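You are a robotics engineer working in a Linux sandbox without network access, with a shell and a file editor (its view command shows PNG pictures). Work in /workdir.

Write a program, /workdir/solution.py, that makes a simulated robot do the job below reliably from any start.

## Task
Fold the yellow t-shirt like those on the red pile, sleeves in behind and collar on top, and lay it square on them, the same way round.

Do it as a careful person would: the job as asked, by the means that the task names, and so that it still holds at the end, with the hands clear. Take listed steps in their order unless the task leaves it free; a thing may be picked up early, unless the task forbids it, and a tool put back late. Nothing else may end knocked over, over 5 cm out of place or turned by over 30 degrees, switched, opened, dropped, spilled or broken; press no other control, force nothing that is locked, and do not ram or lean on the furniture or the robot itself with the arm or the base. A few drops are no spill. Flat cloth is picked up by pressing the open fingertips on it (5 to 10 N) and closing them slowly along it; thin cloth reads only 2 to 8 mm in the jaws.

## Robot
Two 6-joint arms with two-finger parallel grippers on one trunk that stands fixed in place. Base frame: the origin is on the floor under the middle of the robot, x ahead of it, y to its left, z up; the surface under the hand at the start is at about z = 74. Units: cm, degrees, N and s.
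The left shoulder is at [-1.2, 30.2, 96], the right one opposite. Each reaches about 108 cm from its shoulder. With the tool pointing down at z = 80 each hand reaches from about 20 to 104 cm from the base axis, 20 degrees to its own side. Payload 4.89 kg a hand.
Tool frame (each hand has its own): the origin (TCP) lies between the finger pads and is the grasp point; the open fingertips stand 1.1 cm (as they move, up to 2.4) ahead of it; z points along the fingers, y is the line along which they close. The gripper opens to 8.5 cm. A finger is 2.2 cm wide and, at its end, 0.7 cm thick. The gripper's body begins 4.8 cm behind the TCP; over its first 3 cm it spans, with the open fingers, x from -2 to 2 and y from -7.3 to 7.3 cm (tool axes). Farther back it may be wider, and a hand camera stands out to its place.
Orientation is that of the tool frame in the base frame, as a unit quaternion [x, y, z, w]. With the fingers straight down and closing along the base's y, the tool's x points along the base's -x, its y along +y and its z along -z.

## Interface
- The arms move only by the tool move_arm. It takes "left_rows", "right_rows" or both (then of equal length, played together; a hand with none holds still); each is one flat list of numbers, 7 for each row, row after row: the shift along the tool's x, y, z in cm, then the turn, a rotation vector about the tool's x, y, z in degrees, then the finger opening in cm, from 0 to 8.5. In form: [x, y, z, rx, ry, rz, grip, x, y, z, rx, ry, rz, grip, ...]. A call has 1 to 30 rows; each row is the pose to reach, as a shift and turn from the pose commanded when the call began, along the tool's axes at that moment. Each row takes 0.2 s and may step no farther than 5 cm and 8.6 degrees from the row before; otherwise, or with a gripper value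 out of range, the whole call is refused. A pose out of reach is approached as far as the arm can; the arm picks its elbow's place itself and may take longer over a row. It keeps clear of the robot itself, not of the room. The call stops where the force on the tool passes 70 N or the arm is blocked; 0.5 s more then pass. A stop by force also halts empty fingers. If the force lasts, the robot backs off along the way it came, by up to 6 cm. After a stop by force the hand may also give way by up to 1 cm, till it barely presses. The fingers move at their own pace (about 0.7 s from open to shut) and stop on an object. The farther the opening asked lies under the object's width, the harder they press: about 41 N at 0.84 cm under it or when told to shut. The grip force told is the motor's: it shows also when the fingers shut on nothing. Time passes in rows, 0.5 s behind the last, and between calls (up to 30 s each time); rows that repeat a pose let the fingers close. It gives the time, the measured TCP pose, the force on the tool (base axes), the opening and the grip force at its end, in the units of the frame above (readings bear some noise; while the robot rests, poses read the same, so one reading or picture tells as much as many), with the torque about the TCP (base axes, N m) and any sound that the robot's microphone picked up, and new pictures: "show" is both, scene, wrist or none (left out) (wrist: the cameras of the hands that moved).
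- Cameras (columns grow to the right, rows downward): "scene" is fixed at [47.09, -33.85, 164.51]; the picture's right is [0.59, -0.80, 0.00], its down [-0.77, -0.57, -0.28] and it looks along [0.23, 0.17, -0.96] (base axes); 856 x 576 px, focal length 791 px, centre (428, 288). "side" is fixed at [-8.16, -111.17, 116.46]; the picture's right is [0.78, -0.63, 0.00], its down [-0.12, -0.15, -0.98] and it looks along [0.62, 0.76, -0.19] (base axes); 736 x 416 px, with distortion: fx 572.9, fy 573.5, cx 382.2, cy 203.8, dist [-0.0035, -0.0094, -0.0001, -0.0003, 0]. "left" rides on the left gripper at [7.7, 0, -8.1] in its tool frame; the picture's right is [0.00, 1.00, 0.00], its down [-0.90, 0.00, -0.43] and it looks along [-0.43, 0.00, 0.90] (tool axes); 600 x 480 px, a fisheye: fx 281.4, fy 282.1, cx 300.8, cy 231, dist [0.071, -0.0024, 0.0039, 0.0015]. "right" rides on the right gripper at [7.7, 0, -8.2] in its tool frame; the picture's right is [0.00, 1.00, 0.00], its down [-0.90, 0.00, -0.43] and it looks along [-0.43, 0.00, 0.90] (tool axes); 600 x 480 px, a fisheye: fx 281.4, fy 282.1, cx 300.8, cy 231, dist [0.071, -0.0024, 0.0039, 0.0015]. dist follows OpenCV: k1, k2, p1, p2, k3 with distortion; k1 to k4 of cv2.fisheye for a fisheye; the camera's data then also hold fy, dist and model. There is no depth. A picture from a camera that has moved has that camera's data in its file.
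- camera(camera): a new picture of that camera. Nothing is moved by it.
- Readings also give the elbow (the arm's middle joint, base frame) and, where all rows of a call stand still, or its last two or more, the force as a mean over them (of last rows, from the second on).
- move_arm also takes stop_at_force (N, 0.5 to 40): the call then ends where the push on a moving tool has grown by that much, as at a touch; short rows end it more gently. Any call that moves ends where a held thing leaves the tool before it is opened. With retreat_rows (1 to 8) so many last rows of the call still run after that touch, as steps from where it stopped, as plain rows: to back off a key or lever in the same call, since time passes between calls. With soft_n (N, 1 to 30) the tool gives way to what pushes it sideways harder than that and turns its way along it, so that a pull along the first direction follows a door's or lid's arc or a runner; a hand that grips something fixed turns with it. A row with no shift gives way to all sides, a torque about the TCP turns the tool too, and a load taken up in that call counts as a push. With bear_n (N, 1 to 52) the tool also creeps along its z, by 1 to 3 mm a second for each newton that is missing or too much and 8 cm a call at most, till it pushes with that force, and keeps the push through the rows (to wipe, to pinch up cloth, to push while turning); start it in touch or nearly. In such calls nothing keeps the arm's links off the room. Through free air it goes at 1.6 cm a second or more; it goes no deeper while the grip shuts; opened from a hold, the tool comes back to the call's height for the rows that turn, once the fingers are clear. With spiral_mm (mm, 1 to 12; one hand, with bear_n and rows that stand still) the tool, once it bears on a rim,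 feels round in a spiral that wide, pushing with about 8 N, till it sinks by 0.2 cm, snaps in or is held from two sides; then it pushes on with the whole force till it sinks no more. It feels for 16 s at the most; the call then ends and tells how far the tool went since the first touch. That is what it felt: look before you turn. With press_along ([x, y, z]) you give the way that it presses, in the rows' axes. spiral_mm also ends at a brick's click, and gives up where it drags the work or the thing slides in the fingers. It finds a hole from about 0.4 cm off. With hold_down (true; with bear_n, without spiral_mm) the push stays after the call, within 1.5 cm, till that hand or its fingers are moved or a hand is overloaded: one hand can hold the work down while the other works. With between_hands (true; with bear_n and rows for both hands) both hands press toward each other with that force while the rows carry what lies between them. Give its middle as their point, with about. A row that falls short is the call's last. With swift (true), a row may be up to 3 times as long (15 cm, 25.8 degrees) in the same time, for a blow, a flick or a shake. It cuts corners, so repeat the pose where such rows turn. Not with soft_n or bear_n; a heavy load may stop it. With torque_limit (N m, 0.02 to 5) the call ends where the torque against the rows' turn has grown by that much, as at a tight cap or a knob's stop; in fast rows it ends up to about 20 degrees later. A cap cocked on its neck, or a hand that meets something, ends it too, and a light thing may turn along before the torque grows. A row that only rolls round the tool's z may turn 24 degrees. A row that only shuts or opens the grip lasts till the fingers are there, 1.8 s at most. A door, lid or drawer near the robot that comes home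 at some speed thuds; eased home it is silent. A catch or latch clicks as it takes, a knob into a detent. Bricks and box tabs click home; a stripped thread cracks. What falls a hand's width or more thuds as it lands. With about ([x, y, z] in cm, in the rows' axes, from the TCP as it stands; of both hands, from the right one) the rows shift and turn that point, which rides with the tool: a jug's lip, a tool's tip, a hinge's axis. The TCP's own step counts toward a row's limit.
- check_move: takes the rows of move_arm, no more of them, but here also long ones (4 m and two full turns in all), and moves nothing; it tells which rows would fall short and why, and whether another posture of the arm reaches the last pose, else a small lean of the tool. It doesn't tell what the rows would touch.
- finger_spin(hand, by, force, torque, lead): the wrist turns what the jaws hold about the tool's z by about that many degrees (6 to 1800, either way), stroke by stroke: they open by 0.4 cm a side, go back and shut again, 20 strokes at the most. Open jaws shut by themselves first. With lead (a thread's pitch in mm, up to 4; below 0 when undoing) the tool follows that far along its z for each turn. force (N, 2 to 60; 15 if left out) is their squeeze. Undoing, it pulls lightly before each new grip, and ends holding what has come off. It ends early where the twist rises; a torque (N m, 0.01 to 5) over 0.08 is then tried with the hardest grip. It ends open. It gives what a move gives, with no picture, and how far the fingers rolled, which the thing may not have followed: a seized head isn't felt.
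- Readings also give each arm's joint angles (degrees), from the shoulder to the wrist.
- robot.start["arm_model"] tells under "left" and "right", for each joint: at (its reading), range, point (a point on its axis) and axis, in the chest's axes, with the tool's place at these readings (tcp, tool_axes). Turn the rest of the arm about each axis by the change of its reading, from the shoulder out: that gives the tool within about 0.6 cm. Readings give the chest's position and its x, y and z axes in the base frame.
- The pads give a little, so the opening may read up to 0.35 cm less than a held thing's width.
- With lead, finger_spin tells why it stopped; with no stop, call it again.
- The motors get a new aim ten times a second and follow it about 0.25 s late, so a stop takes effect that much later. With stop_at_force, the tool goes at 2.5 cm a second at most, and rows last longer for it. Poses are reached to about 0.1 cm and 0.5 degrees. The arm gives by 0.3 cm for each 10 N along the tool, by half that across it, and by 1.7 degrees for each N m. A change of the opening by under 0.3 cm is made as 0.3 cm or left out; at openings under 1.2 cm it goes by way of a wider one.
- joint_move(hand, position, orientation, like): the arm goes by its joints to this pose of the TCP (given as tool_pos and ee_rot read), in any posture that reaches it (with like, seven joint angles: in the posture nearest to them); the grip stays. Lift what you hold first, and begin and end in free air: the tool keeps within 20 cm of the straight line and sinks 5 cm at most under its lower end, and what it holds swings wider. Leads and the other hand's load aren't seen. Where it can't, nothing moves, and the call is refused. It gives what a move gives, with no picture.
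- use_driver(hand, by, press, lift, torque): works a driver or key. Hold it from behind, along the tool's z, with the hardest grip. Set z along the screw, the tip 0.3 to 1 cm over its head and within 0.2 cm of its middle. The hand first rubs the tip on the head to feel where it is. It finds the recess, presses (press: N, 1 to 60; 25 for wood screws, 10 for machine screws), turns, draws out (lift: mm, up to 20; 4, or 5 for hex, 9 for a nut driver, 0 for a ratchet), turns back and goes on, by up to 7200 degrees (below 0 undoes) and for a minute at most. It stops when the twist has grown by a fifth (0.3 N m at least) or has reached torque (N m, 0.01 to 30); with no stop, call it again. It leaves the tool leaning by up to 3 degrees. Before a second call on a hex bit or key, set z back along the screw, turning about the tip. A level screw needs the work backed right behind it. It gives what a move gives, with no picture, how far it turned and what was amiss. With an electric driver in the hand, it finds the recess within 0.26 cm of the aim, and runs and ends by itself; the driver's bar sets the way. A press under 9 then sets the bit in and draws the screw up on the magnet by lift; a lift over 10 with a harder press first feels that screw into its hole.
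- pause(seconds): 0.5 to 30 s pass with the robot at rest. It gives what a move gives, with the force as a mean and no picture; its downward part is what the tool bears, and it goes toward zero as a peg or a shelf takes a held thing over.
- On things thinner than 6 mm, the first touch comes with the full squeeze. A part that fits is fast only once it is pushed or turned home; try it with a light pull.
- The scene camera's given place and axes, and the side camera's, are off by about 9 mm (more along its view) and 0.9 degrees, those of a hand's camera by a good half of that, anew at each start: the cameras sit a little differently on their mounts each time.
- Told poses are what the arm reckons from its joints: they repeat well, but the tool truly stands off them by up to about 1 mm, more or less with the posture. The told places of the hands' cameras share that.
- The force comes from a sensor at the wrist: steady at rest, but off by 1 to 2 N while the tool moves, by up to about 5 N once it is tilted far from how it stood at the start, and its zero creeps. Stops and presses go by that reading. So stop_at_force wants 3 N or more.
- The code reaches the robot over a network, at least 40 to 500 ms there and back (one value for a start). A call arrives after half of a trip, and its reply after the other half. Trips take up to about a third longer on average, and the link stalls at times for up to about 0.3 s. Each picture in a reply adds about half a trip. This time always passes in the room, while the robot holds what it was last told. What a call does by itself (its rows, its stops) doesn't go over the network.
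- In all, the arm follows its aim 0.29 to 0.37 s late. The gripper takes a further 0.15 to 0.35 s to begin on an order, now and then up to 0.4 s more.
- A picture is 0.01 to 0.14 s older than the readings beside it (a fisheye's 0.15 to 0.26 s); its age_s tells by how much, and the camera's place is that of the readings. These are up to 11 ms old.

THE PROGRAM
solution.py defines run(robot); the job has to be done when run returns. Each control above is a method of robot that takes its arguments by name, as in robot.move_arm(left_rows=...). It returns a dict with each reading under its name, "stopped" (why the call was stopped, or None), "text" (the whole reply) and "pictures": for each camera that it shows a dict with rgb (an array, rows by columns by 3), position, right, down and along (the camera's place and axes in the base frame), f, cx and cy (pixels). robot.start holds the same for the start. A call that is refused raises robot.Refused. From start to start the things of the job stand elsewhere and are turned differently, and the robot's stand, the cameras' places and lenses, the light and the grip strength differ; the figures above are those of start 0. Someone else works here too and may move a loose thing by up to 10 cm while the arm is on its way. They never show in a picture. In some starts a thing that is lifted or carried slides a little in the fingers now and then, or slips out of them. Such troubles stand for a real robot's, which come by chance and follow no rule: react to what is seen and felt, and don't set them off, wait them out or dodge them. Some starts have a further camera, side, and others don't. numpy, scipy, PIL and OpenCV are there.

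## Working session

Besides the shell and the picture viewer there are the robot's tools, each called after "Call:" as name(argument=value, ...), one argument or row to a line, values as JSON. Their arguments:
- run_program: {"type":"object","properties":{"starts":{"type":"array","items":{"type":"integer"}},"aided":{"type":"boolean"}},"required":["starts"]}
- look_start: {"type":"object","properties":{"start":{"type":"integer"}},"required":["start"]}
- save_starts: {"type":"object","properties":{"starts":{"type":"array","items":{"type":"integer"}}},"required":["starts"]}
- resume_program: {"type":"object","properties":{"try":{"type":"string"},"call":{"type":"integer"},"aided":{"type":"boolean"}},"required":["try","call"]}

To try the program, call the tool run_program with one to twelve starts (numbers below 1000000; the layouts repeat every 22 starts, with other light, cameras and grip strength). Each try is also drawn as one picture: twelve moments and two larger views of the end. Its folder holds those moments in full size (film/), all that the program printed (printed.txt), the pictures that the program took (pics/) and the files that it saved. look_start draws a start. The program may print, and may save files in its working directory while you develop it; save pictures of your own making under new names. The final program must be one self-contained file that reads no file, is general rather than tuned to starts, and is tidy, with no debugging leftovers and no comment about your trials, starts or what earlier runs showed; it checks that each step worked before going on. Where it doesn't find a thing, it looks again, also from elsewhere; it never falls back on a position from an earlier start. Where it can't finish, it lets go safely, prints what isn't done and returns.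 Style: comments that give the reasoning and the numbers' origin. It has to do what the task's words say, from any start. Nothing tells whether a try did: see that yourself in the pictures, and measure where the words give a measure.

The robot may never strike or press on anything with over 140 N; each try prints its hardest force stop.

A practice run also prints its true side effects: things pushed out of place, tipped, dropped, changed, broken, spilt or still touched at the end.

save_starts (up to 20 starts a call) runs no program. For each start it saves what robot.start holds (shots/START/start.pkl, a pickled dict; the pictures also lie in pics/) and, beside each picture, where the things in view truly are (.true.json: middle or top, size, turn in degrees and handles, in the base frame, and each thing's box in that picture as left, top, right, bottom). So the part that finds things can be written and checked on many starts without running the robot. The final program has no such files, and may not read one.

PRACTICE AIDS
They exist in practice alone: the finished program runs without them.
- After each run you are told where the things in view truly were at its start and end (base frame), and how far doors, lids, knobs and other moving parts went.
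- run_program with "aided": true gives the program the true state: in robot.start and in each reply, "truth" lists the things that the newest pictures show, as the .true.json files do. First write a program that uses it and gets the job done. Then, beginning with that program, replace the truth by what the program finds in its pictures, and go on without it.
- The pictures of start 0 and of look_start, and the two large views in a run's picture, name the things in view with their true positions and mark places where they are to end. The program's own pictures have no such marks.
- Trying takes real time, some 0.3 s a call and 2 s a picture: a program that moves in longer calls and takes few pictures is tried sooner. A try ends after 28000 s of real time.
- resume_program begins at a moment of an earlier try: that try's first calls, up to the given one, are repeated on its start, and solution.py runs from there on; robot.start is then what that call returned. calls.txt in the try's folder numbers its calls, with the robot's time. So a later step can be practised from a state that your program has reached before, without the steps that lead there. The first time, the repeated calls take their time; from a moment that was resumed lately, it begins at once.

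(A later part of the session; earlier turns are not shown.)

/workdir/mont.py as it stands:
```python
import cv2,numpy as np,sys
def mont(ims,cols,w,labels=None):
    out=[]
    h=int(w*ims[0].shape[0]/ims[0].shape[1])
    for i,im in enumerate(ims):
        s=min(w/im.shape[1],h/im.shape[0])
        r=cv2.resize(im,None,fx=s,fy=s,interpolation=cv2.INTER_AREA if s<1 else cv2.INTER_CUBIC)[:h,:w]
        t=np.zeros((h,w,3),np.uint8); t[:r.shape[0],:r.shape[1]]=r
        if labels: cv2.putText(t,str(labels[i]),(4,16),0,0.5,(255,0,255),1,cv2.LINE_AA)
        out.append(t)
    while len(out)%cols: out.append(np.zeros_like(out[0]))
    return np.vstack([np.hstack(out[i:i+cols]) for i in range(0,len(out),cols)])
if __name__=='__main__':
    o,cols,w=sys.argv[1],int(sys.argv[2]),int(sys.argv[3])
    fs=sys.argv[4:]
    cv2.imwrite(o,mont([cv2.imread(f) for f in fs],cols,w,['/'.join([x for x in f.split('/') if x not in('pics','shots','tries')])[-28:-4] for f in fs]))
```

```bash
cd /workdir; cat src/f_fold.py; cat devhooks.py; cat exp_once.py; cat exp_full.py
```

```text
# ---------------------------------------------------------------- folding and stacking

class Folder(Spreader):
    """Folds the sides in and the hem up, then turns the packet over on to the pile."""

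    OVERHANG = 7.3   # of the fold, past the table's edge; any more would hang straight down
    NIP = 3.0        # a fold bears little weight, and a smaller pleat leaves less of a lump
    NEAT = 2.5       # the task's allowance in size and place
    axis = heading(90)   # from the hem to the collar, as last seen

    def half_widths(self):
        """At the hem and at the cuff. The strip is to widen upward, since a packet that hangs from its fold
        narrows at the shoulders, and its wings flop over if the fold is wider than 21 cm."""
        return {"left": self.pile.width / 2 - 1.7, "right": self.pile.width / 2 - 0.4}

    def fold_right(self):
        layout = self.spread()
        # Drawn 8 cm from the wall, the other side can be pinched with upright hands.
        room = self.pile.beyond(layout.place(np.linspace(Layout.HEM, Layout.HALF[5], 12))).min()
        self.fold_side(layout, 1, self.half_widths(), np.clip(room - 3, 2, 8))

    def fold_left(self):
        layout = Layout(self.look(), (-1,))
        halves = self.half_widths()
        right = {"left": layout.edge(1, 4), "right": layout.edge(1, Layout.CUFF[1])}
        log("layout", layout.origin, angle_of(layout.axis), layout.misfits, layout.sleeves, right, halves)  # DEV
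        error = right["right"] - halves["right"]
        if not layout.fits(-1, 1.8) or abs(error) > 3.2:
            raise Spoilt("the first side isn't folded straight")
        # Half of the first fold's error goes into the width, and half into the collar's place.
        # The outer sleeve draws its shoulder in when the packet hangs, so this side is left wider.
        extra = {"left": 0.0, "right": error / 2 + 0.6}
        self.fold_side(layout, -1, {h: 2 * halves[h] - right[h] + extra[h] for h in halves})

    def fold_side(self, layout, side, halves, draw=0.0):
        """Carry the hem corner and the cuff over the fold's line in low arcs, after drawing them outward."""
        spots = self.pinch_side(layout, side, self.NIP)
        (hem, hem_front), (cuff, cuff_front) = spots.values()
        out, steps = -side * left_of(layout.axis), []
        if draw > 0:
            def drawn(hem, share, z):
                """Raised cloth sags, and so draws the shirt by a quarter of its height more."""
                return self.poses(left=(hem + out * (share * draw - z / 4), z, hem_front),
                                  right=(cuff + out * (share * draw - z / 8 - 1.3), z / 2 + 5.2, cuff_front))

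            # Wherever a rumple had left the hem corner, it goes where the pattern has it.
            proper = layout.place(Layout.HEM + Layout.INSIDE)
            steps = [drawn(hem, 0, 4), drawn((hem + proper) / 2, 0.6, 6), drawn(proper, 1, 1.5), drawn(proper, 1, 1.5)]
            spots["left"] = proper, hem_front
            halves = dict(halves, left=halves["left"] - 0.7)   # the hem stretches, and follows less far
        # The pinch gathers a little of the way.
        # With a radius under 2.2 cm the hem's narrow flap wouldn't turn over.
        radius = {h: max(2.2, (xy - layout.origin) @ out - halves[h] - 0.4) for h, (xy, _) in spots.items()}
        # Mirrored in a line that slants outward, the cuff lands higher up; but the side seam must stay slack.
        rise = {"left": 0.0, "right": np.clip(34.8 - (cuff - spots["left"][0]) @ layout.axis, -3, 1)}
        log("fold", spots, radius, rise, draw)  # DEV

        def swung(a):
            return self.poses(**{h: (xy + out * (draw - radius[h] * (1 - math.cos(a))) + layout.axis * rise[h] * math.sin(a / 2),
                                     min(0.9 * radius[h] + 0.5, 7) * math.sin(a) + 1.3 * a / math.pi, front)
                                 for h, (xy, front) in spots.items()})

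        steps += [swung(a) for a in np.radians(range(60 if steps else 30, 181, 30))]
        self.run(self.go(**through(*steps), speed=18, ease=2))
        # The hem's narrow flap needs a push to stay over; at the cuff, one would drag the sleeve and the shoulder in.
        self.release("left", "right", left=at(-3.5 * out, 3.0))

    def fold_half(self):
        """Draw the strip toward the robot by its hem, and fold that up over the table's edge."""
        view = self.look()
        strip = Box(view.outline(view.shirt()), heading(90))
        axis = self.axis = strip.axis
        log("strip", strip.centre, angle_of(axis), strip.width, strip.length, strip.beyond(strip.ring).max(), strip.beyond(strip.ring).min())  # DEV
        show(view, [], [strip.corners()])  # DEV
        if (abs(strip.width - self.pile.width) > self.NEAT or abs(strip.length - Layout.COLLAR[1]) > 4
                or strip.beyond(strip.ring).max() > 3 or axis[1] < 0.93):
            raise Spoilt("the sides aren't folded to the pile's width")
        spots = {}
        for hand, side in (("left", -1), ("right", 1)):
            inward = side * left_of(axis)
            corner = strip.ring[np.argmax(strip.ring @ (-inward - axis))]
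            hem = (strip.ring[abs((strip.ring - corner) @ inward - 1.7) < 1.1] @ axis).min()
            # The near finger lands on the hem's very edge, as a stub left hanging would curl under.
            spots[hand] = (corner + 1.7 * inward + (hem - corner @ axis + self.PINCH / 2 + 0.1) * axis, inward)
        self.pinch(**spots)
        collar, length = strip.point(0, 1), self.pile.length + 1.3
        # Where the collar has to stop, and where the fold then comes to lie.
        stop = collar - axis * (collar[1] / axis[1] - length + self.OVERHANG)
        fold = stop - length * axis
        # From the fold to each pinch, less what the pinch gathers and the fold's roundness.
        flap = {h: (collar - xy) @ axis - length - 3.1 for h, (xy, _) in spots.items()}
        log("half", spots, stop, flap)  # DEV

        def both(share, extra, z):
            return self.poses(**{h: (xy + axis * ((fold - xy) @ axis + share * flap[h] + extra), z, front)
                                 for h, (xy, front) in spots.items()})

        # The hem is drawn high, or the strip's own weight would pull it off the table.
        # From 20 cm up it sags in a chain's curve that is 10 cm longer than it is wide.
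        start = (spots["left"][0] - fold) @ axis
        self.run(self.go(**through(both(0, start - 2, 6), both(0, start - 9, 14), both(-1, 6.6, 20)), speed=18, ease=3))
        self.run(self.go(**through(both(0, -3, 23), both(0.35, 0, 21.5), both(0.7, 0, 14), both(0.92, 0, 7), both(1, 0, 2.8)),
                         speed=20, ease=2))
        self.release("left", "right", **dict.fromkeys(spots, at(4.5 * axis, 2.0)))

    def jaws(self, xy, z, axis, tilt, front):
        """The right hand leaning along an axis with one finger above the other; less, if the arm has no room."""
        def leaned(t):
            return self.arms["right"].pose(at(xy, z) - TIP * leaning(t, axis), leaning(t, axis), front)

        return self.first_with_room("right", map(leaned, np.arange(tilt, -30, -2)))

    def stack(self):
        """Clamp the packet's overhanging fold, hang it, turn it round, and lay it on the pile collar first."""
        self.run(self.go(left=self.pose("left", (30, -48), 34), right=self.pose("right", (45, 15), 30), grip=OPEN, ease=2))
        self.measure_pile(self.pile.centre)
        spot, axis, hang = self.find_clamp()
        side = left_of(axis)
        # The overhang droops 4 cm. The open lower fingertip, 2.5 cm behind and 3.7 cm under the shut ones' place,
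        # passes beneath it to 0.9 cm from the table, and swings it up and out.
        before, *scoop = (self.jaws(spot + x * axis, z, axis, 73, side) for x, z in ((-7, -2), (1.1, -0.9), (0, 2.7)))
        self.run(self.go(right=[self.jaws(spot - 12 * axis, 20, axis, 35, side), before], ease=2)
                 .go(right=scoop[0], speed=12).wait(1).go(right=scoop[1], speed=10).wait(1))
        self.run(self.rig.plan().grip(right=0.0), look=True)
        if not self.holds("right"):
            self.run(self.go(right=before, grip=OPEN))
            raise Trouble("the jaws missed the packet")
        # Lifted with a leaning hand, the packet's wings would fall forward into pleats. So the hand swings
        # past upright while the far half still lies flat. Ways and heights are shares of the hanging length.
        lift = ((0.06, 0.3, 45), (0.24, 0.5, 12), (0.55, 0.68, -25), (0.85, 0.88, -15), (0.95, 1.0, 0), (0.95, 1.3, 0))
        self.run(self.go(right=[self.jaws(spot + x * hang * axis, z * hang, axis, tilt, side) for x, z, tilt in lift],
                         speed=14, ease=2))
        self.lay_on_pile(hang)

    def find_clamp(self):
        """Where the fingertips go on the packet, its direction, and the length that will hang from them."""
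        self.look_at((26, 10), 36)
        view = self.view("right", (30, 10), (34, 26), 1.5, 8.0)
        if view.area(view.shirt()) < 200:
            raise Spoilt("the packet is no longer at the table's edge")
        packet = Box(view.outline(view.shirt()), self.axis)
        # The strip showed its direction better. More than 5 degrees aslant, the arm would meet the robot's body.
        axis = heading(np.clip((2 * angle_of(self.axis) + angle_of(packet.axis)) / 3, 85, 95))
        edge = near_edge(view, packet.centre[0])
        # Shut this far in, the jaws hold the sleeves too; from a shallow hold the hanging packet rolls up.
        spot = packet.centre + axis * (edge + 0.5 - packet.centre[1]) / axis[1]
        depth, hang = (spot - packet.point(0, -1)) @ axis, (packet.point(0, 1) - spot) @ axis
        log("packet", packet.centre, angle_of(axis), packet.width, packet.length, packet.beyond(packet.ring).max(), "edge", edge, depth, hang)  # DEV
        show(view, [spot], [packet.corners()])  # DEV
        if abs(packet.width - self.pile.width) > self.NEAT + 0.7 or abs(hang + self.OVERHANG - 1 - self.pile.length) > 3 or depth < 2:
            raise Spoilt("the packet isn't folded to the pile's size")
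        return spot, axis, hang

    def lay_on_pile(self, hang):
        pile, top = self.pile, self.pile_top

        def above(run, z, tilt):
            """`run` is the way from the pile's collar end toward the robot."""
            return self.jaws(pile.point(0, 1) - pile.axis * run, top + z, pile.axis, tilt, -left_of(pile.axis))

        # The packet's lower end hangs 2.5 cm nearer the robot than the fingers.
        hover = above(-2.6, hang + 4, 0)
        halfway = self.pose("right", (self.tips("right")[:2] + hover[:2]) / 2, top + hang + 5)
        self.run(self.go(right=[halfway, hover], ease=6).wait(2), look=True)
        if self.follow_pile():
            self.run(self.go(right=above(-2.6, hang + 4, 0), ease=6).wait(1))
        # The collar touches down before the hand leans, or the shoulders would curl under. A nearly taut arc
        # then leaves no crease. Leaning by over 50 degrees would bring the knuckles down on the pile.
        arc = ((-0.09, 0.97, 0), (0.15, 0.9, 15), (0.38, 0.78, 35), (0.62, 0.6, 48), (0.85, 0.36, 50))
        path = [above(run * hang, z * hang, tilt) for run, z, tilt in arc] + [above(hang + 1.5, 1.5, 50)]
        self.run(self.go(right=path, speed=14, ease=2))
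        self.run(self.rig.plan().grip(right=3.0).go(right=[above(pile.length + 3.5, 4, 44), above(pile.length + 5.5, 12, 20)], speed=12))

    def inspect(self):
        """While there is time for two more goes, 0.3 cm of the allowance is kept for errors of measurement."""
        self.look_at(self.pile.centre + (0, 3), self.pile_top + 26)
        view = self.view("right", self.pile.centre, 24, self.pile_top + 1.2, 10.0)
        if view.area(view.shirt()) < 100:
            raise Spoilt("the shirt isn't on the pile")
        found = faults(view, self.pile, self.NEAT - 0.3 * (self.rig.time() < self.DEADLINE / 2))
        if found:
            too_late = self.rig.time() > self.DEADLINE - 200
            raise (Lost if too_late else Spoilt)("the shirt is on the pile, but not neat, for " + " and ".join(found))

    def do_job(self):
        """Each step first looks whether the one before it worked; after a mishap it is tried again."""
        steps = [self.survey, self.fold_right, self.fold_left, self.fold_half, self.stack, self.inspect]
        done = 0
        for attempt in range(20):
            try:
                if attempt and done:
                    self.let_go()
                for step in steps[done:]:
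                    step()
                    done += 1
                return
            except Lost:
                raise
            except Exception as trouble:   # also a refused move, or an outline that no shape can be fitted to
                print("trying again:", trouble)
                log("TROUBLE", trouble, "" if isinstance(trouble, Trouble) else __import__("traceback").format_exc())  # DEV
                if isinstance(trouble, Spoilt) or any(map(self.holds, self.arms)):
                    done = min(done, 1)
        raise Lost("too many steps went wrong")


def run(robot):
    folder = Folder(robot)
    try:
        folder.do_job()
        print("The yellow shirt lies folded on the pile.")
    except Lost as reason:
        print("Not done: the yellow shirt doesn't lie neatly folded on the pile, as", reason)
        if any(map(folder.holds, folder.arms)):
            try:
                folder.let_go()
            except (Trouble, robot.Refused) as trouble:
                print("Letting go of the shirt failed too:", trouble)
import os, time, re, pickle
_F=[]; _init=Hands.__init__
def _i(self,robot): _init(self,robot); _F.append(self)
Hands.__init__=_i
_t0=time.time(); _log=open('log.txt','a'); _n=[0]
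np.set_printoptions(precision=1,suppress=True,linewidth=200)
START=int((re.search(r'start(\d+)',os.getcwd()) or [0,0])[1])
Rig.force=lambda self,hand: np.array(self.now[hand + '_ft_force']) @ self.frame
def log(*a): print(*a,file=_log,flush=True)
def note(rig,stopped,plan):
    o=['t%.1f rt%d rows%d'%(rig.now['time_s'],time.time()-_t0,sum(len(l['left']) for l in plan.legs))]
    for h in rig.arms:
        z=rig.axes(h)[:,2]
        o+=[h[0],rig.tcp(h)+TIP*z,'tilt%d roll%d w%.2f'%(math.degrees(math.acos(min(1,-z[2]))),rig.pose(h)[6],rig.width(h)),'F',rig.force(h)]
    log(*o,stopped or '')
    for h in plan.used:
        if norm(plan.state[h][:3]-rig.tcp(h))>1: log('   SHORT',h,plan.state[h][:3],rig.tcp(h),' | '.join(l for l in rig.now['text'].split('\n') if not re.match(r'(time_s|left_|right_|chest|truth)',l))[:400])
    extra=[l for l in rig.now['text'].split('\n') if not re.match(r'(time_s|left|right|chest|truth)',l)]
    if extra and not stopped: log('   TEXT',' | '.join(extra)[:300])
    for t in rig.now.get('truth') or []:
        if 'yellow' in t['name']: log('   truth',*((np.array(t['own_corners']+[t['neck']])-rig.origin)@rig.frame),t['lies_open'],t['top_z'])
    if _F and rig.origin[2]:
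        np.savez('frame.npz',o=rig.origin,f=rig.frame)
        f=_F[0]; pickle.dump(dict(o=rig.origin,f=rig.frame,shift=rig.camera_shift,top=f.pile_top,pile=f.pile and f.pile.__dict__),open('state.pkl','wb'))
def show(view,marks=(),lines=()):
    im=view.rgb.copy(); im[~view.seen]=im[~view.seen]//2
    for x in range(-10,110,10):
        for y in range(-10,70,10): cv2.circle(im,tuple(view.cells((x,y)).astype(int)),1,(255,255,255),-1)
    for m in marks: cv2.circle(im,tuple(view.cells(m).astype(int)),3,(255,0,255),1)
    for l in lines: cv2.polylines(im,[view.cells(l).astype(np.int32)],True,(0,0,255),1)
    _n[0]+=1; cv2.imwrite('top%02d.png'%_n[0],im[::-1,:,::-1])

def resumed(robot,run):
    f=Folder(robot); z=pickle.load(open(f'/workdir/runs/{run}/state.pkl','rb')); f.rig.set_frame(z['o'],z['f']); f.rig.camera_shift=z['shift']; f.pile_top=z['top']
    f.pile=Box.__new__(Box); f.pile.__dict__.update(z['pile']); return f
RUN=int((re.search(r'/(\d+)_',os.getcwd()) or [0,0])[1])
Hands.DEADLINE=262
```

```bash
cd /workdir; cat tv.py; cat prof.py; cat prof2.py; cat prof3.py; for r in 116 124 129 130; do echo == $r; grep -E "^(layout|fold|strip|packet|final|TROUBLE|half)" runs/052_start$r/log.txt | cut -c1-260; done; python3 tv.py 4 400 052_start116:11,12,14 052_start124:11,12,14 052_start129:11,12,14 052_start130:11,12,14
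```

```text
"""tv.py COLS W RUN:i,j : saved top views, cropped to the yellow"""
import sys,cv2,numpy as np,glob
from mont import mont
ims=[];lab=[];c=int(sys.argv[1]);w=int(sys.argv[2])
for a in sys.argv[3:]:
    run,idx=a.split(':'); fs=sorted(glob.glob(f'runs/{run}/top*.png'),key=lambda f:int(f.split('top')[1][:-4]))
    for i in idx.split(','):
        try: f=fs[int(i)]
        except IndexError: continue
        im=cv2.imread(f); b,g,r=[im[...,k].astype(float)+2 for k in range(3)]
        m=cv2.morphologyEx(((b/g<0.5)&(r/g<1.8)&(g>40)).astype(np.uint8),cv2.MORPH_OPEN,np.ones((7,7)))
        if m.any():
            ys,xs=np.nonzero(m); s=int(max(np.ptp(ys),np.ptp(xs))*0.5*1.3)+5; cy,cx=(ys.min()+ys.max())//2,(xs.min()+xs.max())//2
            im=cv2.getRectSubPix(im,(2*s,2*s),(float(cx),float(cy)))
        ims.append(cv2.resize(im,(w,w),interpolation=cv2.INTER_CUBIC)); lab.append(run.replace('_start','s')+' '+f[-6:-4])
cv2.imwrite('v/a.png',mont(ims,min(c,len(ims)),w,lab))
"""prof.py RUN.. : width profile of strips and finals, from the collar end"""
from dev import *
import sys,re
def mask_of(f):
    im=cv2.imread(f)[::-1]; b,g,r=[np.log(cv2.GaussianBlur(im[...,k].astype(np.float32),(0,0),0.8)+2) for k in range(3)]
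    blue=(im[...,0]>200)&(im[...,2]<60)|(im[...,2]>200)&(im[...,0]<60)&(im[...,1]<30)
    m=((b-g<-0.5)&(r-g<0.55))
    return ndimage.binary_fill_holes(closed(largest(opened(closed(m,1),1)),6))
def ring_of(m,scale):
    c=max(cv2.findContours(m.astype(np.uint8),cv2.RETR_EXTERNAL,cv2.CHAIN_APPROX_NONE)[0],key=len)[:,0]/scale
    return spaced(c.astype(float),0.2)
def profile(ring,axis,ys):
    b=Box(ring,axis); loc=(ring-b.point(0,1))@sides_of(b.axis); out=[]
    for y in ys:
        x=loc[abs(loc[:,1]+y)<0.6,0]; out.append((x.min(),x.max()) if len(x) else (0,0))
    return np.array(out),b
np.set_printoptions(precision=1)
for R in sys.argv[1:]:
    fs=sorted(glob.glob(f'runs/{R}/top*.png'),key=lambda f:int(f.split('top')[1][:-4])); sh=[cv2.imread(f).shape[:2] for f in fs]
    L=open(f'runs/{R}/log.txt').read().split('\n')
    folds=[l for l in L if l.startswith('fold')]; ang=[float(re.sub(r'\[.*\]','',l).split()[2]) for l in L if l.startswith('pile')]
    print('==',R)
    for l in folds[:2]: print('   ',re.sub(r'np.float64|array|(?<=\.\d)\d+|[()\' ]','',l[4:]))
    for i,s in enumerate(sh):
        if s==(416,544) and sh[i-1]==(448,448) and i>1:
            p,b=profile(ring_of(mask_of(fs[i-3]),5),heading(90),(3,6,10,15,20,24,35,45)); print('  strip',np.ptp(p,axis=1),'L',-p[:,0],'R',p[:,1])
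        if s==(480,480) and sh[i-1]!=s:
            r=ring_of(mask_of(fs[i]),10); p,b=profile(r,heading(ang[-1] if ang else 90),(3,6,10,15,20)); loc=r@sides_of(heading(ang[-1] if ang else angle_of(b.axis)))
            print('  final',np.ptp(p,axis=1),'ext',np.ptp(loc,axis=0),'fill %.2f'%(cv2.contourArea(r.astype(np.float32))/np.prod(np.ptp(loc,axis=0))))
"""per side: where the cuff was pinched, where it was put, and the edge that came of it"""
from dev import *
import sys,re
src=open('prof.py').read(); exec(src[src.index('def mask_of'):src.index('np.set_printoptions')])
def arr(s): return [np.array([float(x) for x in m.replace(',',' ').split()]) for m in re.findall(r'\[([^\[\]]*)\]',s)]
np.set_printoptions(precision=1,sign=' ')
rows=[]
for R in sys.argv[1:]:
    fs=sorted(glob.glob(f'runs/{R}/top*.png'),key=lambda f:int(f.split('top')[1][:-4])); sh=[cv2.imread(f).shape[:2] for f in fs]
    strips=[fs[i-3] for i,s in enumerate(sh) if s==(416,544) and sh[i-1]==(448,448) and i>1]
    L=open(f'runs/{R}/log.txt').read().split('\n'); folds=[]; T=None
    for n,l in enumerate(L):
        if l.startswith('   truth'): T=arr(l)
        if l.startswith('layout'): lay=(arr(l)[0],heading(float(l.split(']')[1].split()[0]))); T0=T
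        if l.startswith('fold'):
            t=next(x for x in L[n:] if re.match(r't\d',x)); a=arr(t); b=arr(l)
            folds.append(dict(lay=lay,hem0=b[0],cuff0=b[2],hem1=a[0][:2],cuff1=a[2][:2],T0=T0))
        if l.startswith('packet') and strips:
            ring=ring_of(mask_of(strips.pop(0)),5)+(-4,-8); o,ax=folds[-1]['lay']; loc=(ring-o)@sides_of(ax)
            for side,f in ((1,folds[-2]),(-1,folds[-1])):
                to=lambda p,l=(o,ax):(p[:2]-l[0])@sides_of(l[1])*(side,1)
                e=np.array([(side*loc[abs(loc[:,1]-y)<0.6,0]).max() for y in (43.5,40,35,29,23,12,3)])
                tr=''
                if f['T0']: tr=max((to(p,f['lay']) for p in f['T0'][2:4]),key=lambda p:p[0])
                print(R[:3]+R[9:].rjust(4),'R' if side>0 else 'L','true',tr,'cuff',to(f['cuff0'],f['lay']),'>',to(f['cuff1']),'hem',to(f['hem0'],f['lay']),'>',to(f['hem1']),'edge',e)
                rows.append([side,*to(f['cuff0'],f['lay']),*to(f['cuff1']),*to(f['hem1']),*e])
np.save('rows.npy',rows)
"""true cuff / hem corner and neck: before the fold, at the arc's end, after the release (fixed frame of that fold's layout)"""
from dev import *
import sys,re
def arr(s): return [np.array([float(x) for x in m.replace(',',' ').split()]) for m in re.findall(r'\[([^\[\]]*)\]',s)]
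np.set_printoptions(precision=1,sign=' ')
for R in sys.argv[1:]:
    L=open(f'runs/{R}/log.txt').read().split('\n'); T=None; k=0
    for n,l in enumerate(L):
        if l.startswith('   truth'): T=arr(l)
        if l.startswith('layout'): lay=(arr(l)[0],heading(float(l.split(']')[1].split()[0]))); T0=T
        if l.startswith('fold'):
            side=1 if float(l.split()[-1])>0 else -1
            to=lambda p:np.r_[(p[:2]-lay[0])@sides_of(lay[1])*(side,1),p[2]]
            Ts=[arr(x) for x in L[n:] if x.startswith('   truth')][:3]; t=arr(next(x for x in L[n:] if re.match(r't\d',x)))
            if not Ts: continue
            c=max((2,3),key=lambda i:to(T0[i])[0]); h=max((0,1),key=lambda i:to(T0[i])[0])
            print(R[:3]+R[9:].rjust(4),'R' if side>0 else 'L','hand',to(t[2])[:2],'cuff',*[to(x[c]) for x in Ts[:2]],'| hand',to(t[0])[:2],'hem',*[to(x[h])[:2] for x in Ts[:2]],'| neck',to(T0[4])[:2],*[to(x[4])[:2] for x in Ts[:2]])
== 116
layout [ 18.8 -17.5] 66.07591218750957 5.194643676394265 {-1: np.float64(28.96519963496021), 1: np.float64(29.318533601438244)} {-1: np.float64(10.515332088853237), 1: np.float64(13.194569782069825)} False 345.44
layout [26.5  3.9] 88.55003660462849 1.2663567595078136 {-1: np.float64(0.7726739862852112), 1: np.float64(2.603434883209449)} {-1: np.float64(26.08407722875734), 1: np.float64(22.00299036342824)} False 1608.12
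fold {'left': (array([41.3,  5.2]), array([0., 1.])), 'right': (array([47.6, 42.1]), array([0., 1.]))} {'left': np.float64(6.676384296763287), 'right': np.float64(10.015199296914666)} {'left': 0.0, 'right': np.float64(-2.26696208959401)} 8.0
layout [35.4  2.4] 89.4546686981453 {-1: np.float64(0.5515845581910723)} {-1: np.float64(25.919787017643447)} {'left': np.float64(9.4766616627852), 'right': np.float64(9.84347236148324)} {'left': np.float64(8.423615703236713), 'right': np.float64(9.72361570323
fold {'left': (array([20.9,  5.3]), array([0., 1.])), 'right': (array([11.2, 36.6]), array([0., 1.]))} {'left': np.float64(6.824997958534741), 'right': np.float64(13.85609964353)} {'left': 0.0, 'right': np.float64(1.0)} 0.0
strip [36.2 26.2] 93.35692754540284 19.242062579527897 46.75769183835584 0.9312144575925565 -2.340298475770174
half {'left': (array([30.6,  4.5]), array([1. , 0.1])), 'right': (array([42.4,  5.2]), array([-1. , -0.1]))} [36.7 16.9] {'left': np.float64(17.333226615082555), 'right': np.float64(17.347042560364297)}
packet [37.3  6. ] 94.09439911917416 19.184200578895055 20.539572917863715 0.7118629826209126 edge -0.09999999999999742 4.662932683690729 15.869835005452979
final [-1.  -2.7 -2.2  2.9] -2.6304078922873018 2.3894717093118913 20.512713358279825 3.25
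== 124
layout [ 18.6 -11.3] 63.453340845524494 3.8184405822887664 {-1: np.float64(28.206924617541052), 1: np.float64(29.032127528322277)} {-1: np.float64(12.089046913574371), 1: np.float64(11.25364365814894)} False 344.28
layout [32.7  3.2] 91.69472464623627 1.270967988501579 {-1: np.float64(1.2187461357808198), 1: np.float64(0.9122241005009784)} {-1: np.float64(25.8598347847794), 1: np.float64(24.956993722909708)} False 1673.84
fold {'left': (array([47.4,  5.3]), array([-0.,  1.])), 'right': (array([54.3, 41.2]), array([-1., -0.]))} {'left': np.float64(6.728930361577105), 'right': np.float64(12.677386391929357)} {'left': 0.0, 'right': np.float64(-0.8091791282689442)} 3.38697179024278
layout [34.9  2.4] 92.30526190068794 {-1: np.float64(0.8868321805324672)} {-1: np.float64(25.340773787554095)} {'left': np.float64(8.435845378392512), 'right': np.float64(8.18097410646398)} {'left': np.float64(8.371069638422895), 'right': np.float64(9.67106963
fold {'left': (array([19.6,  4.1]), array([-0.,  1.])), 'right': (array([ 9.6, 35.6]), array([-0.4,  0.9]))} {'left': np.float64(6.482143037424347), 'right': np.float64(12.524656383151742)} {'left': 0.0, 'right': np.float64(1.0)} 0.0
strip [33.  26.1] 95.18574756626462 17.355449486410127 46.71335230473534 0.7732272132512712 -1.5889378885485215
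TROUBLE the sides aren't folded to the pile's width 
layout [35.9  2.4] 94.30341457198395 4.77763349205477 {-1: np.float64(7.580148949560754), 1: np.float64(9.500568848755695)} {-1: np.float64(10.535527469333768), 1: np.float64(7.933685916968808)} False 794.32
== 129
layout [-3.4  0.3] 44.97106440177136 6.184020720826854 {-1: np.float64(29.191601243009845), 1: np.float64(28.936589356182452)} {-1: np.float64(10.32780229189205), 1: np.float64(13.367742451587045)} False 341.72
layout [29.9  1.9] 88.70390146203626 0.6637374637490125 {-1: np.float64(1.4834396406837251), 1: np.float64(2.610682258528862)} {-1: np.float64(26.09552756419435), 1: np.float64(25.1417741512301)} False 1614.4
fold {'left': (array([44.7,  3.2]), array([0., 1.])), 'right': (array([54.4, 35. ]), array([0., 1.]))} {'left': np.float64(6.709582616681428), 'right': np.float64(13.63841204749573)} {'left': 0.0, 'right': np.float64(1.0)} 8.0
layout [37.1  1.3] 87.86543351809897 {-1: np.float64(0.5474808701619461)} {-1: np.float64(25.794967590729698)} {'left': np.float64(9.210008669335632), 'right': np.float64(9.227470502619266)} {'left': np.float64(8.390417383318574), 'right': np.float64(9.6904173
fold {'left': (array([22.8,  3.8]), array([0., 1.])), 'right': (array([14. , 36.8]), array([-0.1,  1. ]))} {'left': np.float64(6.409530917982567), 'right': np.float64(13.473076767061475)} {'left': 0.0, 'right': np.float64(1.0)} 0.0
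strip [37.  24.6] 91.34190381467984 18.29478755558287 47.45212441463248 1.317295718885445 -1.8335750968513125
half {'left': (array([31.6,  2.8]), array([1., 0.])), 'right': (array([44.1,  3.1]), array([-1., -0.]))} [37.2 16.9] {'left': np.float64(18.120694206743945), 'right': np.float64(18.090608260563723)}
packet [37.5  7.3] 89.82980988231088 19.589038776259756 20.84375805748126 0.38952470500031744 edge 0.6000000000000032 4.194711654181585 16.62001837975163
final [-0.9 -0.4 -0.1  0.3] -1.3648864074612845 0.21216026349146588 0.528907774512092 0.0
== 130
layout [ 21.3 -10.2] 74.3015238998337 3.6227832988825037 {-1: np.float64(27.63197590083374), 1: np.float64(29.08187433532355)} {-1: np.float64(12.823320276242793), 1: np.float64(10.556018667672177)} False 348.72
layout [27.3  3. ] 89.01733322556237 0.6072000815612562 {-1: np.float64(1.323990531596596), 1: np.float64(0.6258180140252387)} {-1: np.float64(25.32697169631079), 1: np.float64(26.28650125118721)} False 1717.24
fold {'left': (array([42.1,  4.5]), array([0., 1.])), 'right': (array([52.8, 37.2]), array([0., 1.]))} {'left': np.float64(6.655987238155828), 'right': np.float64(14.742488489343046)} {'left': 0.0, 'right': np.float64(1.0)} 8.0
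layout [33.5  2.6] 87.11540403752585 {-1: np.float64(0.44490924098360396)} {-1: np.float64(26.244455488281538)} {'left': np.float64(9.415456895889937), 'right': np.float64(9.277517923761883)} {'left': np.float64(8.44401276184417), 'right': np.float64(9.7440127
fold {'left': (array([18.7,  4.1]), array([-0.1,  1. ])), 'right': (array([10.4, 38.6]), array([-0.3,  1. ]))} {'left': np.float64(6.982526097637978), 'right': np.float64(13.850558415236563)} {'left': 0.0, 'right': np.float64(0.7818351481350447)} 0.0
strip [34.6 25.9] 88.16626386202256 17.07194068538449 47.907867094727735 1.1382992463992565 -1.491008239026601
TROUBLE the sides aren't folded to the pile's width 
layout [38.3  2.6] 93.56329438291499 4.007238054052154 {-1: np.float64(6.816607084500313), 1: np.float64(11.98801940135599)} {-1: np.float64(10.377990755997983), 1: np.float64(8.85486146337793)} False 814.12
```

View /workdir/v/a.png

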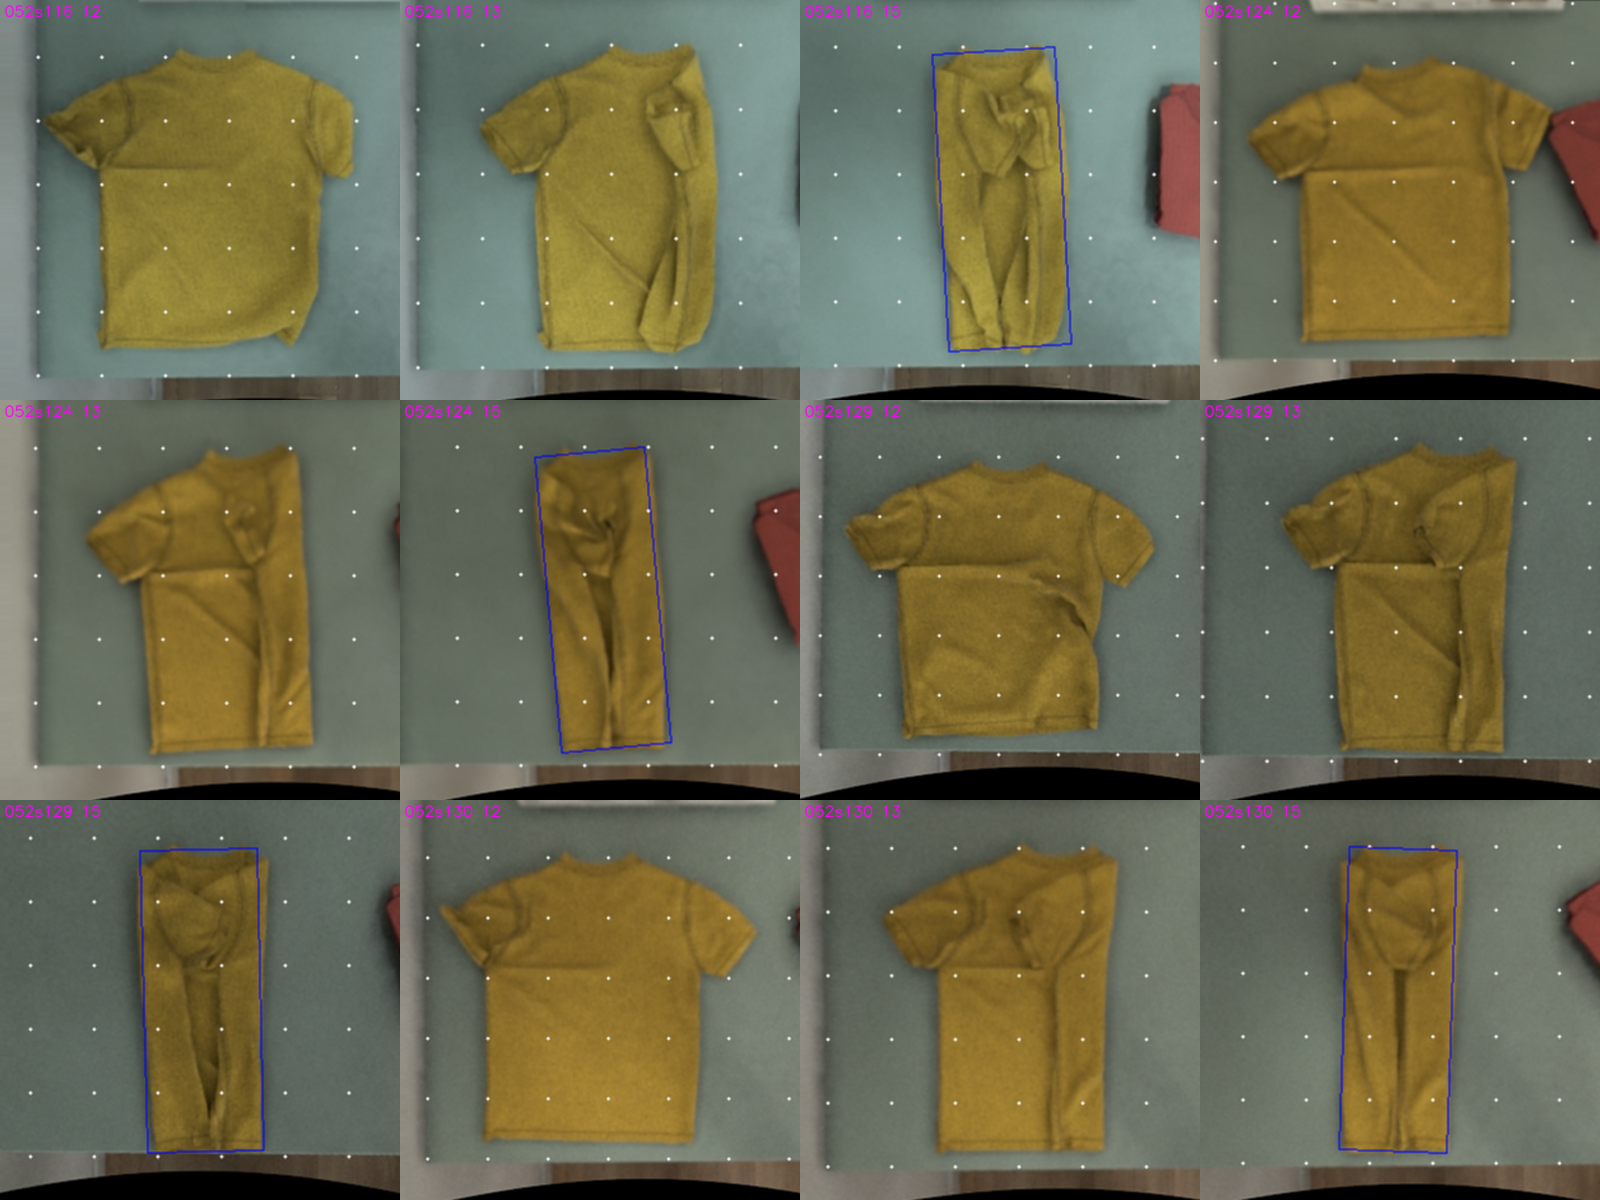

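```bash
cd /workdir; python3 prof3.py 052_start116 052_start124 052_start129 052_start130 051_start119 051_start124 051_start129 051_start130 050_start119 050_start124 050_start129 050_start130; python3 prof.py 052_start116 052_start129 051_start119 051_start124 051_start129 051_start130 | cut -c1-220
```

```text
052 116 R hand [  8.2  36.4] cuff [ 12.4  37.    2.1] [ 13.6  36.9   2. ] | hand [ 9.6  1.4] hem [12.4 -0.9] [13.1 -0.8] | neck [  0.6  46.2] [  8.   45.6] [  8.6  45.4]
052 116 L hand [-3.2 34.8] cuff [-2.9 36.1  0.7] [-2.7 35.5  3. ] | hand [ 1.   2.6] hem [ 1.6  0.5] [-0.6  0.5] | neck [-0.4 46.7] [-0.2 46.6] [-0.4 46.6]
052 124 R hand [  0.8  36.5] cuff [  2.8  36.7   1.7] [  2.7  36.7   3.2] | hand [ 4.8  1.7] hem [ 4.8 -0.1] [ 3.6  0.2] | neck [-0.  46.3] [  2.3  45.9] [  2.3  45.9]
052 124 L hand [-1.  35.2] cuff [-0.6 36.2  0.9] [  0.   36.4   2.6] | hand [ 2.2  2.3] hem [ 2.4  0.9] [ 0.7  0.8] | neck [-0.6 46.7] [-0.4 46.7] [  0.2  46.5]
052 129 R hand [  4.6  34.6] cuff [  4.5  34.1   0.7] [  3.8  34.    1.4] | hand [ 9.5  1.6] hem [ 9.5  0.1] [ 10.5   0. ] | neck [  0.7  46.2] [  8.2  46.1] [  8.2  46.1]
052 129 L hand [-2.5 35.7] cuff [-2.1 36.8  0.7] [-1.8 36.6  1. ] | hand [ 1.7  1.8] hem [ 1.5  0.5] [-0.7  0.8] | neck [-0.3 46.5] [  0.3  46.4] [  0.9  46.3]
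052 130 R hand [  3.5  35.6] cuff [  3.6  36.4   1.2] [  2.2  36.2   0.9] | hand [ 9.6  1.7] hem [ 9.7  0.8] [ 9.2  0.4] | neck [  0.6  46.1] [  8.2  45.9] [  8.2  45.9]
052 130 L hand [-2.8 35.6] cuff [-2.7 36.   0.8] [-4.5 35.5  1.8] | hand [ 0.9  0.8] hem [ 0.8 -0.7] [-0.5 -0.8] | neck [-0.5 46.3] [  0.2  46. ] [  0.2  46. ]
051 119 R hand [  7.9  36.5] cuff [  9.   35.8   0.5] [  5.5  34.2   3.3] | hand [ 10.8   1.7] hem [ 12.6   0.4] [ 13.2   0.4] | neck [  0.2  46.6] [  8.   46.8] [  8.1  46.8]
051 119 L hand [  1.6  34.5] cuff [  1.8  35.3   1.6] [-1.2 35.7  2.4] | hand [ 1.1  1.5] hem [ 1.2  0.2] [-1.  0.] | neck [-0.3 46.8] [  0.1  46.6] [  0.1  46.6]
051 124 R hand [  4.2  36.4] cuff [  7.9  37.4   1.8] [  5.9  38.3   4. ] | hand [ 6.8  1.7] hem [ 6.9 -0.3] [ 5.4  0.2] | neck [  0.2  46.2] [  2.8  46.5] [  2.6  46.5]
051 124 L hand [  2.8  36.5] cuff [  2.7  36.5   0.5] [  0.5  37.5   2.3] | hand [ 1.1  2. ] hem [ 1.   0.8] [ 0.9  0.9] | neck [-0.4 46.6] [-0.8 46.6] [-2.7 46.7]
051 129 R hand [ 10.6  37.6] cuff [ 15.4  38.2   1.1] [ 15.3  38.5   1.4] | hand [ 10.7   1.6] hem [10.8 -0. ] [ 9.   0.8] | neck [  0.5  46.4] [  8.2  46.4] [  8.7  46.4]
051 129 L hand [-0.4 36.5] cuff [  0.3  36.    0.3] [  0.4  36.3   1.1] | hand [ 4.5  1.9] hem [ 4.6  0.4] [ 3.1  0.4] | neck [-0.3 46.7] [  0.5  46.4] [  0.5  46.4]
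051 130 R hand [  5.5  34.6] cuff [  5.8  35.    0.4] [  3.8  35.    1.9] | hand [ 10.8   1.6] hem [10.8 -0.7] [11.5 -0.7] | neck [  1.2  46. ] [  8.   45.4] [  8.   45.5]
051 130 L hand [  0.   36.3] cuff [  0.7  36.3   0.5] [  0.4  36.5   1. ] | hand [ 6.7  1.9] hem [ 6.7  1.1] [ 6.8  1.3] | neck [-0.4 46.1] [  0.2  46. ] [  0.2  46. ]
050 119 R hand [  4.8  34.6] cuff [  4.9  33.4   0.5] [  2.   34.    2.3] | hand [ 11.2   1.7] hem [ 11.2   1. ] [ 11.7   0.7] | neck [-0.2 46.2] [  7.7  46.3] [  7.7  46.3]
050 119 L hand [-1.2 34.9] cuff [-1.  35.3  0.9] [-2.5 35.5  1.9] | hand [ 2.3  2. ] hem [ 2.4  0.5] [ 1.1  0.7] | neck [-0.1 46.7] [  0.8  46.6] [  0.7  46.6]
050 119 R hand [  3.8  33.2] cuff [  3.9  34.7   0.9] [  2.7  34.9   1.7] | hand [ 11.2   1.8] hem [11.3 -0.2] [10.7 -0.3] | neck [  0.7  45.7] [  7.2  44.9] [  7.5  45. ]
050 119 L hand [-1.7 35.2] cuff [-1.8 36.7  1.3] [-3.6 37.5  1.9] | hand [ 9.5  2.1] hem [ 9.2  0.7] [ 9.2  1. ] | neck [  0.4  46.1] [  0.8  46. ] [  0.8  46. ]
050 124 R hand [  5.5  34.7] cuff [ 10.1  36.4   2.4] [ 10.6  36.8   2.1] | hand [ 7.6  1.7] hem [ 7.7  0.3] [ 6.7  0.8] | neck [  0.7  46.5] [  4.5  46.5] [  5.1  46.6]
050 124 L hand [-1.6 33.5] cuff [-1.2 34.7  0.7] [-2.7 34.1  1.7] | hand [ 3.2  1.2] hem [ 3.  -0.2] [ 3.2 -0.3] | neck [-0.6 46.9] [  0.2  46.5] [-0.3 46.4]
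050 124 R hand [  7.2  34.7] cuff [  9.7  35.4   1. ] [  8.2  35.3   1.9] | hand [ 10.9   1.7] hem [13.8 -0.2] [13.8 -0.6] | neck [  1.2  46.6] [  8.2  46.1] [  8.7  46.1]
050 124 L hand [  4.   34.7] cuff [  2.8  32.7   0.5] [  2.   32.6   0.5] | hand [ 6.2  1.9] hem [ 7.2  1.2] [ 6.4  2.1] | neck [  0.3  46.6] [  0.7  46.5] [  0.7  46.5]
050 124 R hand [  6.1  34.6] cuff [  6.3  33.7   1.1] [  3.8  33.4   2. ] | hand [ 9.6  1.6] hem [ 9.  -1.3] [ 9.9 -1.3] | neck [  1.3  46.6] [  6.7  45.8] [  6.8  45.9]
050 124 L hand [  4.4  34.8] cuff [  3.7  32.9   3.3] [  0.9  32.3   4.4] | hand [ 5.6  2. ] hem [ 5.3  1.7] [ 4.9  1.8] | neck [  0.1  46.7] [  1.4  46.3] [  0.6  46.3]
050 129 R hand [  6.1  34.7] cuff [  6.1  34.6   0.5] [  4.8  34.3   2.3] | hand [ 11.    1.7] hem [11.6 -0.5] [12.6 -0.5] | neck [-0.  46.2] [  7.7  46.3] [  8.   46.4]
050 129 L hand [-0.6 34.4] cuff [-0.5 34.8  1. ] [-3.2 34.8  1.8] | hand [ 2.   1.5] hem [ 2.1  0. ] [ 1.5  0.6] | neck [-0.3 46.6] [  0.5  46.4] [  0.7  46.4]
050 129 R hand [  3.3  34.6] cuff [  3.2  35.8   1.5] [  1.4  35.4   1.2] | hand [ 11.    1.6] hem [ 11.1   0.7] [ 9.9  1. ] | neck [-0.5 45.8] [  6.7  45.1] [  6.9  45.2]
050 129 L hand [-3.  34.8] cuff [-1.4 34.8  1.4] [-3.3 34.3  2.7] | hand [ 4.   2.1] hem [ 4.2  0.3] [ 2.1  0.2] | neck [  1.1  45.8] [  2.1  45.5] [  2.5  45.4]
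050 129 R hand [  7.8  34.6] cuff [  9.3  35.1   1.4] [  8.3  34.7   2.6] | hand [ 11.    1.6] hem [ 12.7   1.7] [ 13.1   1.8] | neck [  0.4  46.6] [  7.8  45.3] [  7.5  45.5]
050 129 L hand [  1.9  35.3] cuff [  1.9  35.8   3.7] [-2.1 34.   3. ] | hand [ 6.5  2.2] hem [ 6.4  1.3] [ 4.8  1.7] | neck [  1.1  46.6] [  1.5  46.5] [  1.   46.4]
050 130 R hand [  4.3  34.6] cuff [  4.3  35.4   0.7] [  1.5  35.6   1.2] | hand [ 11.3   1.7] hem [ 11.2   0.6] [ 10.3   0.4] | neck [  0.7  46.4] [  8.2  46. ] [  8.2  46. ]
050 130 L hand [-1.3 33.8] cuff [-1.3 33.9  0.5] [-1.5 33.8  1.4] | hand [ 3.6  1.1] hem [ 3.5 -0.7] [ 2.3 -0.4] | neck [-0.6 46.3] [-0.1 46.1] [  0.3  46. ]
== 052_start116
    {left:[41.3,5.2],[0.,1.],right:[47.6,42.1],[0.,1.]}{left:6.6,right:10.0}{left:0.0,right:-2.2}8.0
    {left:[20.9,5.3],[0.,1.],right:[11.2,36.6],[0.,1.]}{left:6.8,right:13.8}{left:0.0,right:1.0}0.0
  strip [17.4 18.3 19.8 20.1 20.3 20.1 17.9 16.3] L [ 9.3  9.5  9.8 10.  10.1 10.1  8.7  9.1] R [ 8.2  8.8  9.9 10.1 10.2 10.   9.1  7.2]
  final [14.1 16.8 18.7 18.6 16.6] ext [22.8 24. ] fill 0.72
== 052_start129
    {left:[44.7,3.2],[0.,1.],right:[54.4,35.],[0.,1.]}{left:6.7,right:13.6}{left:0.0,right:1.0}8.0
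    {left:[22.8,3.8],[0.,1.],right:[14.,36.8],[-0.1,1.]}{left:6.4,right:13.4}{left:0.0,right:1.0}0.0
  strip [20.  20.  20.  19.4 19.2 18.6 17.2 16.4] L [9.5 9.6 9.9 9.6 9.7 9.4 8.5 8. ] R [10.5 10.4 10.1  9.8  9.5  9.2  8.6  8.5]
  final [17.1 18.3 18.5 19.3 20.8] ext [20.9 24.4] fill 0.79
== 051_start119
    {left:[44.1,6.4],[-0.,1.],right:[50.8,41.7],[-0.,1.]}{left:6.0,right:11.1}{left:0.0,right:-0.4}8.0
    {left:[21.,6.4],[0.,1.],right:[12.9,38.6],[-0.2,1.]}{left:6.7,right:10.9}{left:0.0,right:1.0}0.0
  strip [19.8 21.1 21.3 20.9 20.3 19.7 17.7 16.9] L [ 9.8 10.4 10.7 10.6 10.3  9.8  8.8  9.5] R [10.  10.7 10.7 10.3 10.   9.9  8.9  7.4]
  final [17.3 18.5 19.2 20.3 21.2] ext [21.2 25. ] fill 0.80
== 051_start124
    {left:[46.,4.8],[-0.,1.],right:[52.7,38.7],[-1.,-0.]}{left:6.0,right:10.8}{left:0.0,right:0.9}4.0
    {left:[17.7,4.9],[-0.2,1.],right:[9.2,38.5],[-0.6,0.8]}{left:7.1,right:10.5}{left:0.0,right:1.0}0.0
  strip [18.8 18.3 18.6 18.4 18.4 18.4 17.6 17. ] L [8.6 8.4 9.  9.2 9.4 9.5 8.7 8.1] R [10.2 10.   9.6  9.2  9.   9.   9.   8.9]
  final [15.9 17.6 18.1 18.9 19.8] ext [19.9 25.1] fill 0.81
== 051_start129
    {left:[45.,3.4],[0.,1.],right:[49.6,42.3],[0.,1.]}{left:6.0,right:8.3}{left:0.0,right:-3.0}8.0
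    {left:[22.1,4.1],[0.,1.],right:[13.4,38.1],[-0.1,1.]}{left:5.2,right:12.7}{left:0.0,right:1.0}0.0
  strip [20.7 21.3 22.2 22.8 23.  23.4 21.6 17.6] L [11.4 11.4 11.4 11.3 11.3 11.5 10.7 10.1] R [ 9.4  9.9 10.8 11.5 11.7 11.9 10.9  7.6]
  final [17.3 19.7 19.7 16.4 14.2] ext [20.9 25.8] fill 0.72
== 051_start130
    {left:[40.4,2.5],[0.,1.],right:[51.4,34.],[0.,1.]}{left:6.0,right:13.4}{left:0.0,right:1.0}8.0
    {left:[20.,3.2],[0.1,1.],right:[9.8,37.2],[-0.1,1.]}{left:3.1,right:12.4}{left:0.0,right:1.0}0.0
  strip [21.1 22.1 22.1 22.  21.8 21.7 20.8 18.6] L [10.1 10.9 10.9 11.  11.1 11.1 10.4  8.7] R [11.  11.2 11.2 11.1 10.8 10.6 10.4  9.9]
  final [20.9 21.5 23.2 21.7 17.3] ext [22.9 25.1] fill 0.78
```

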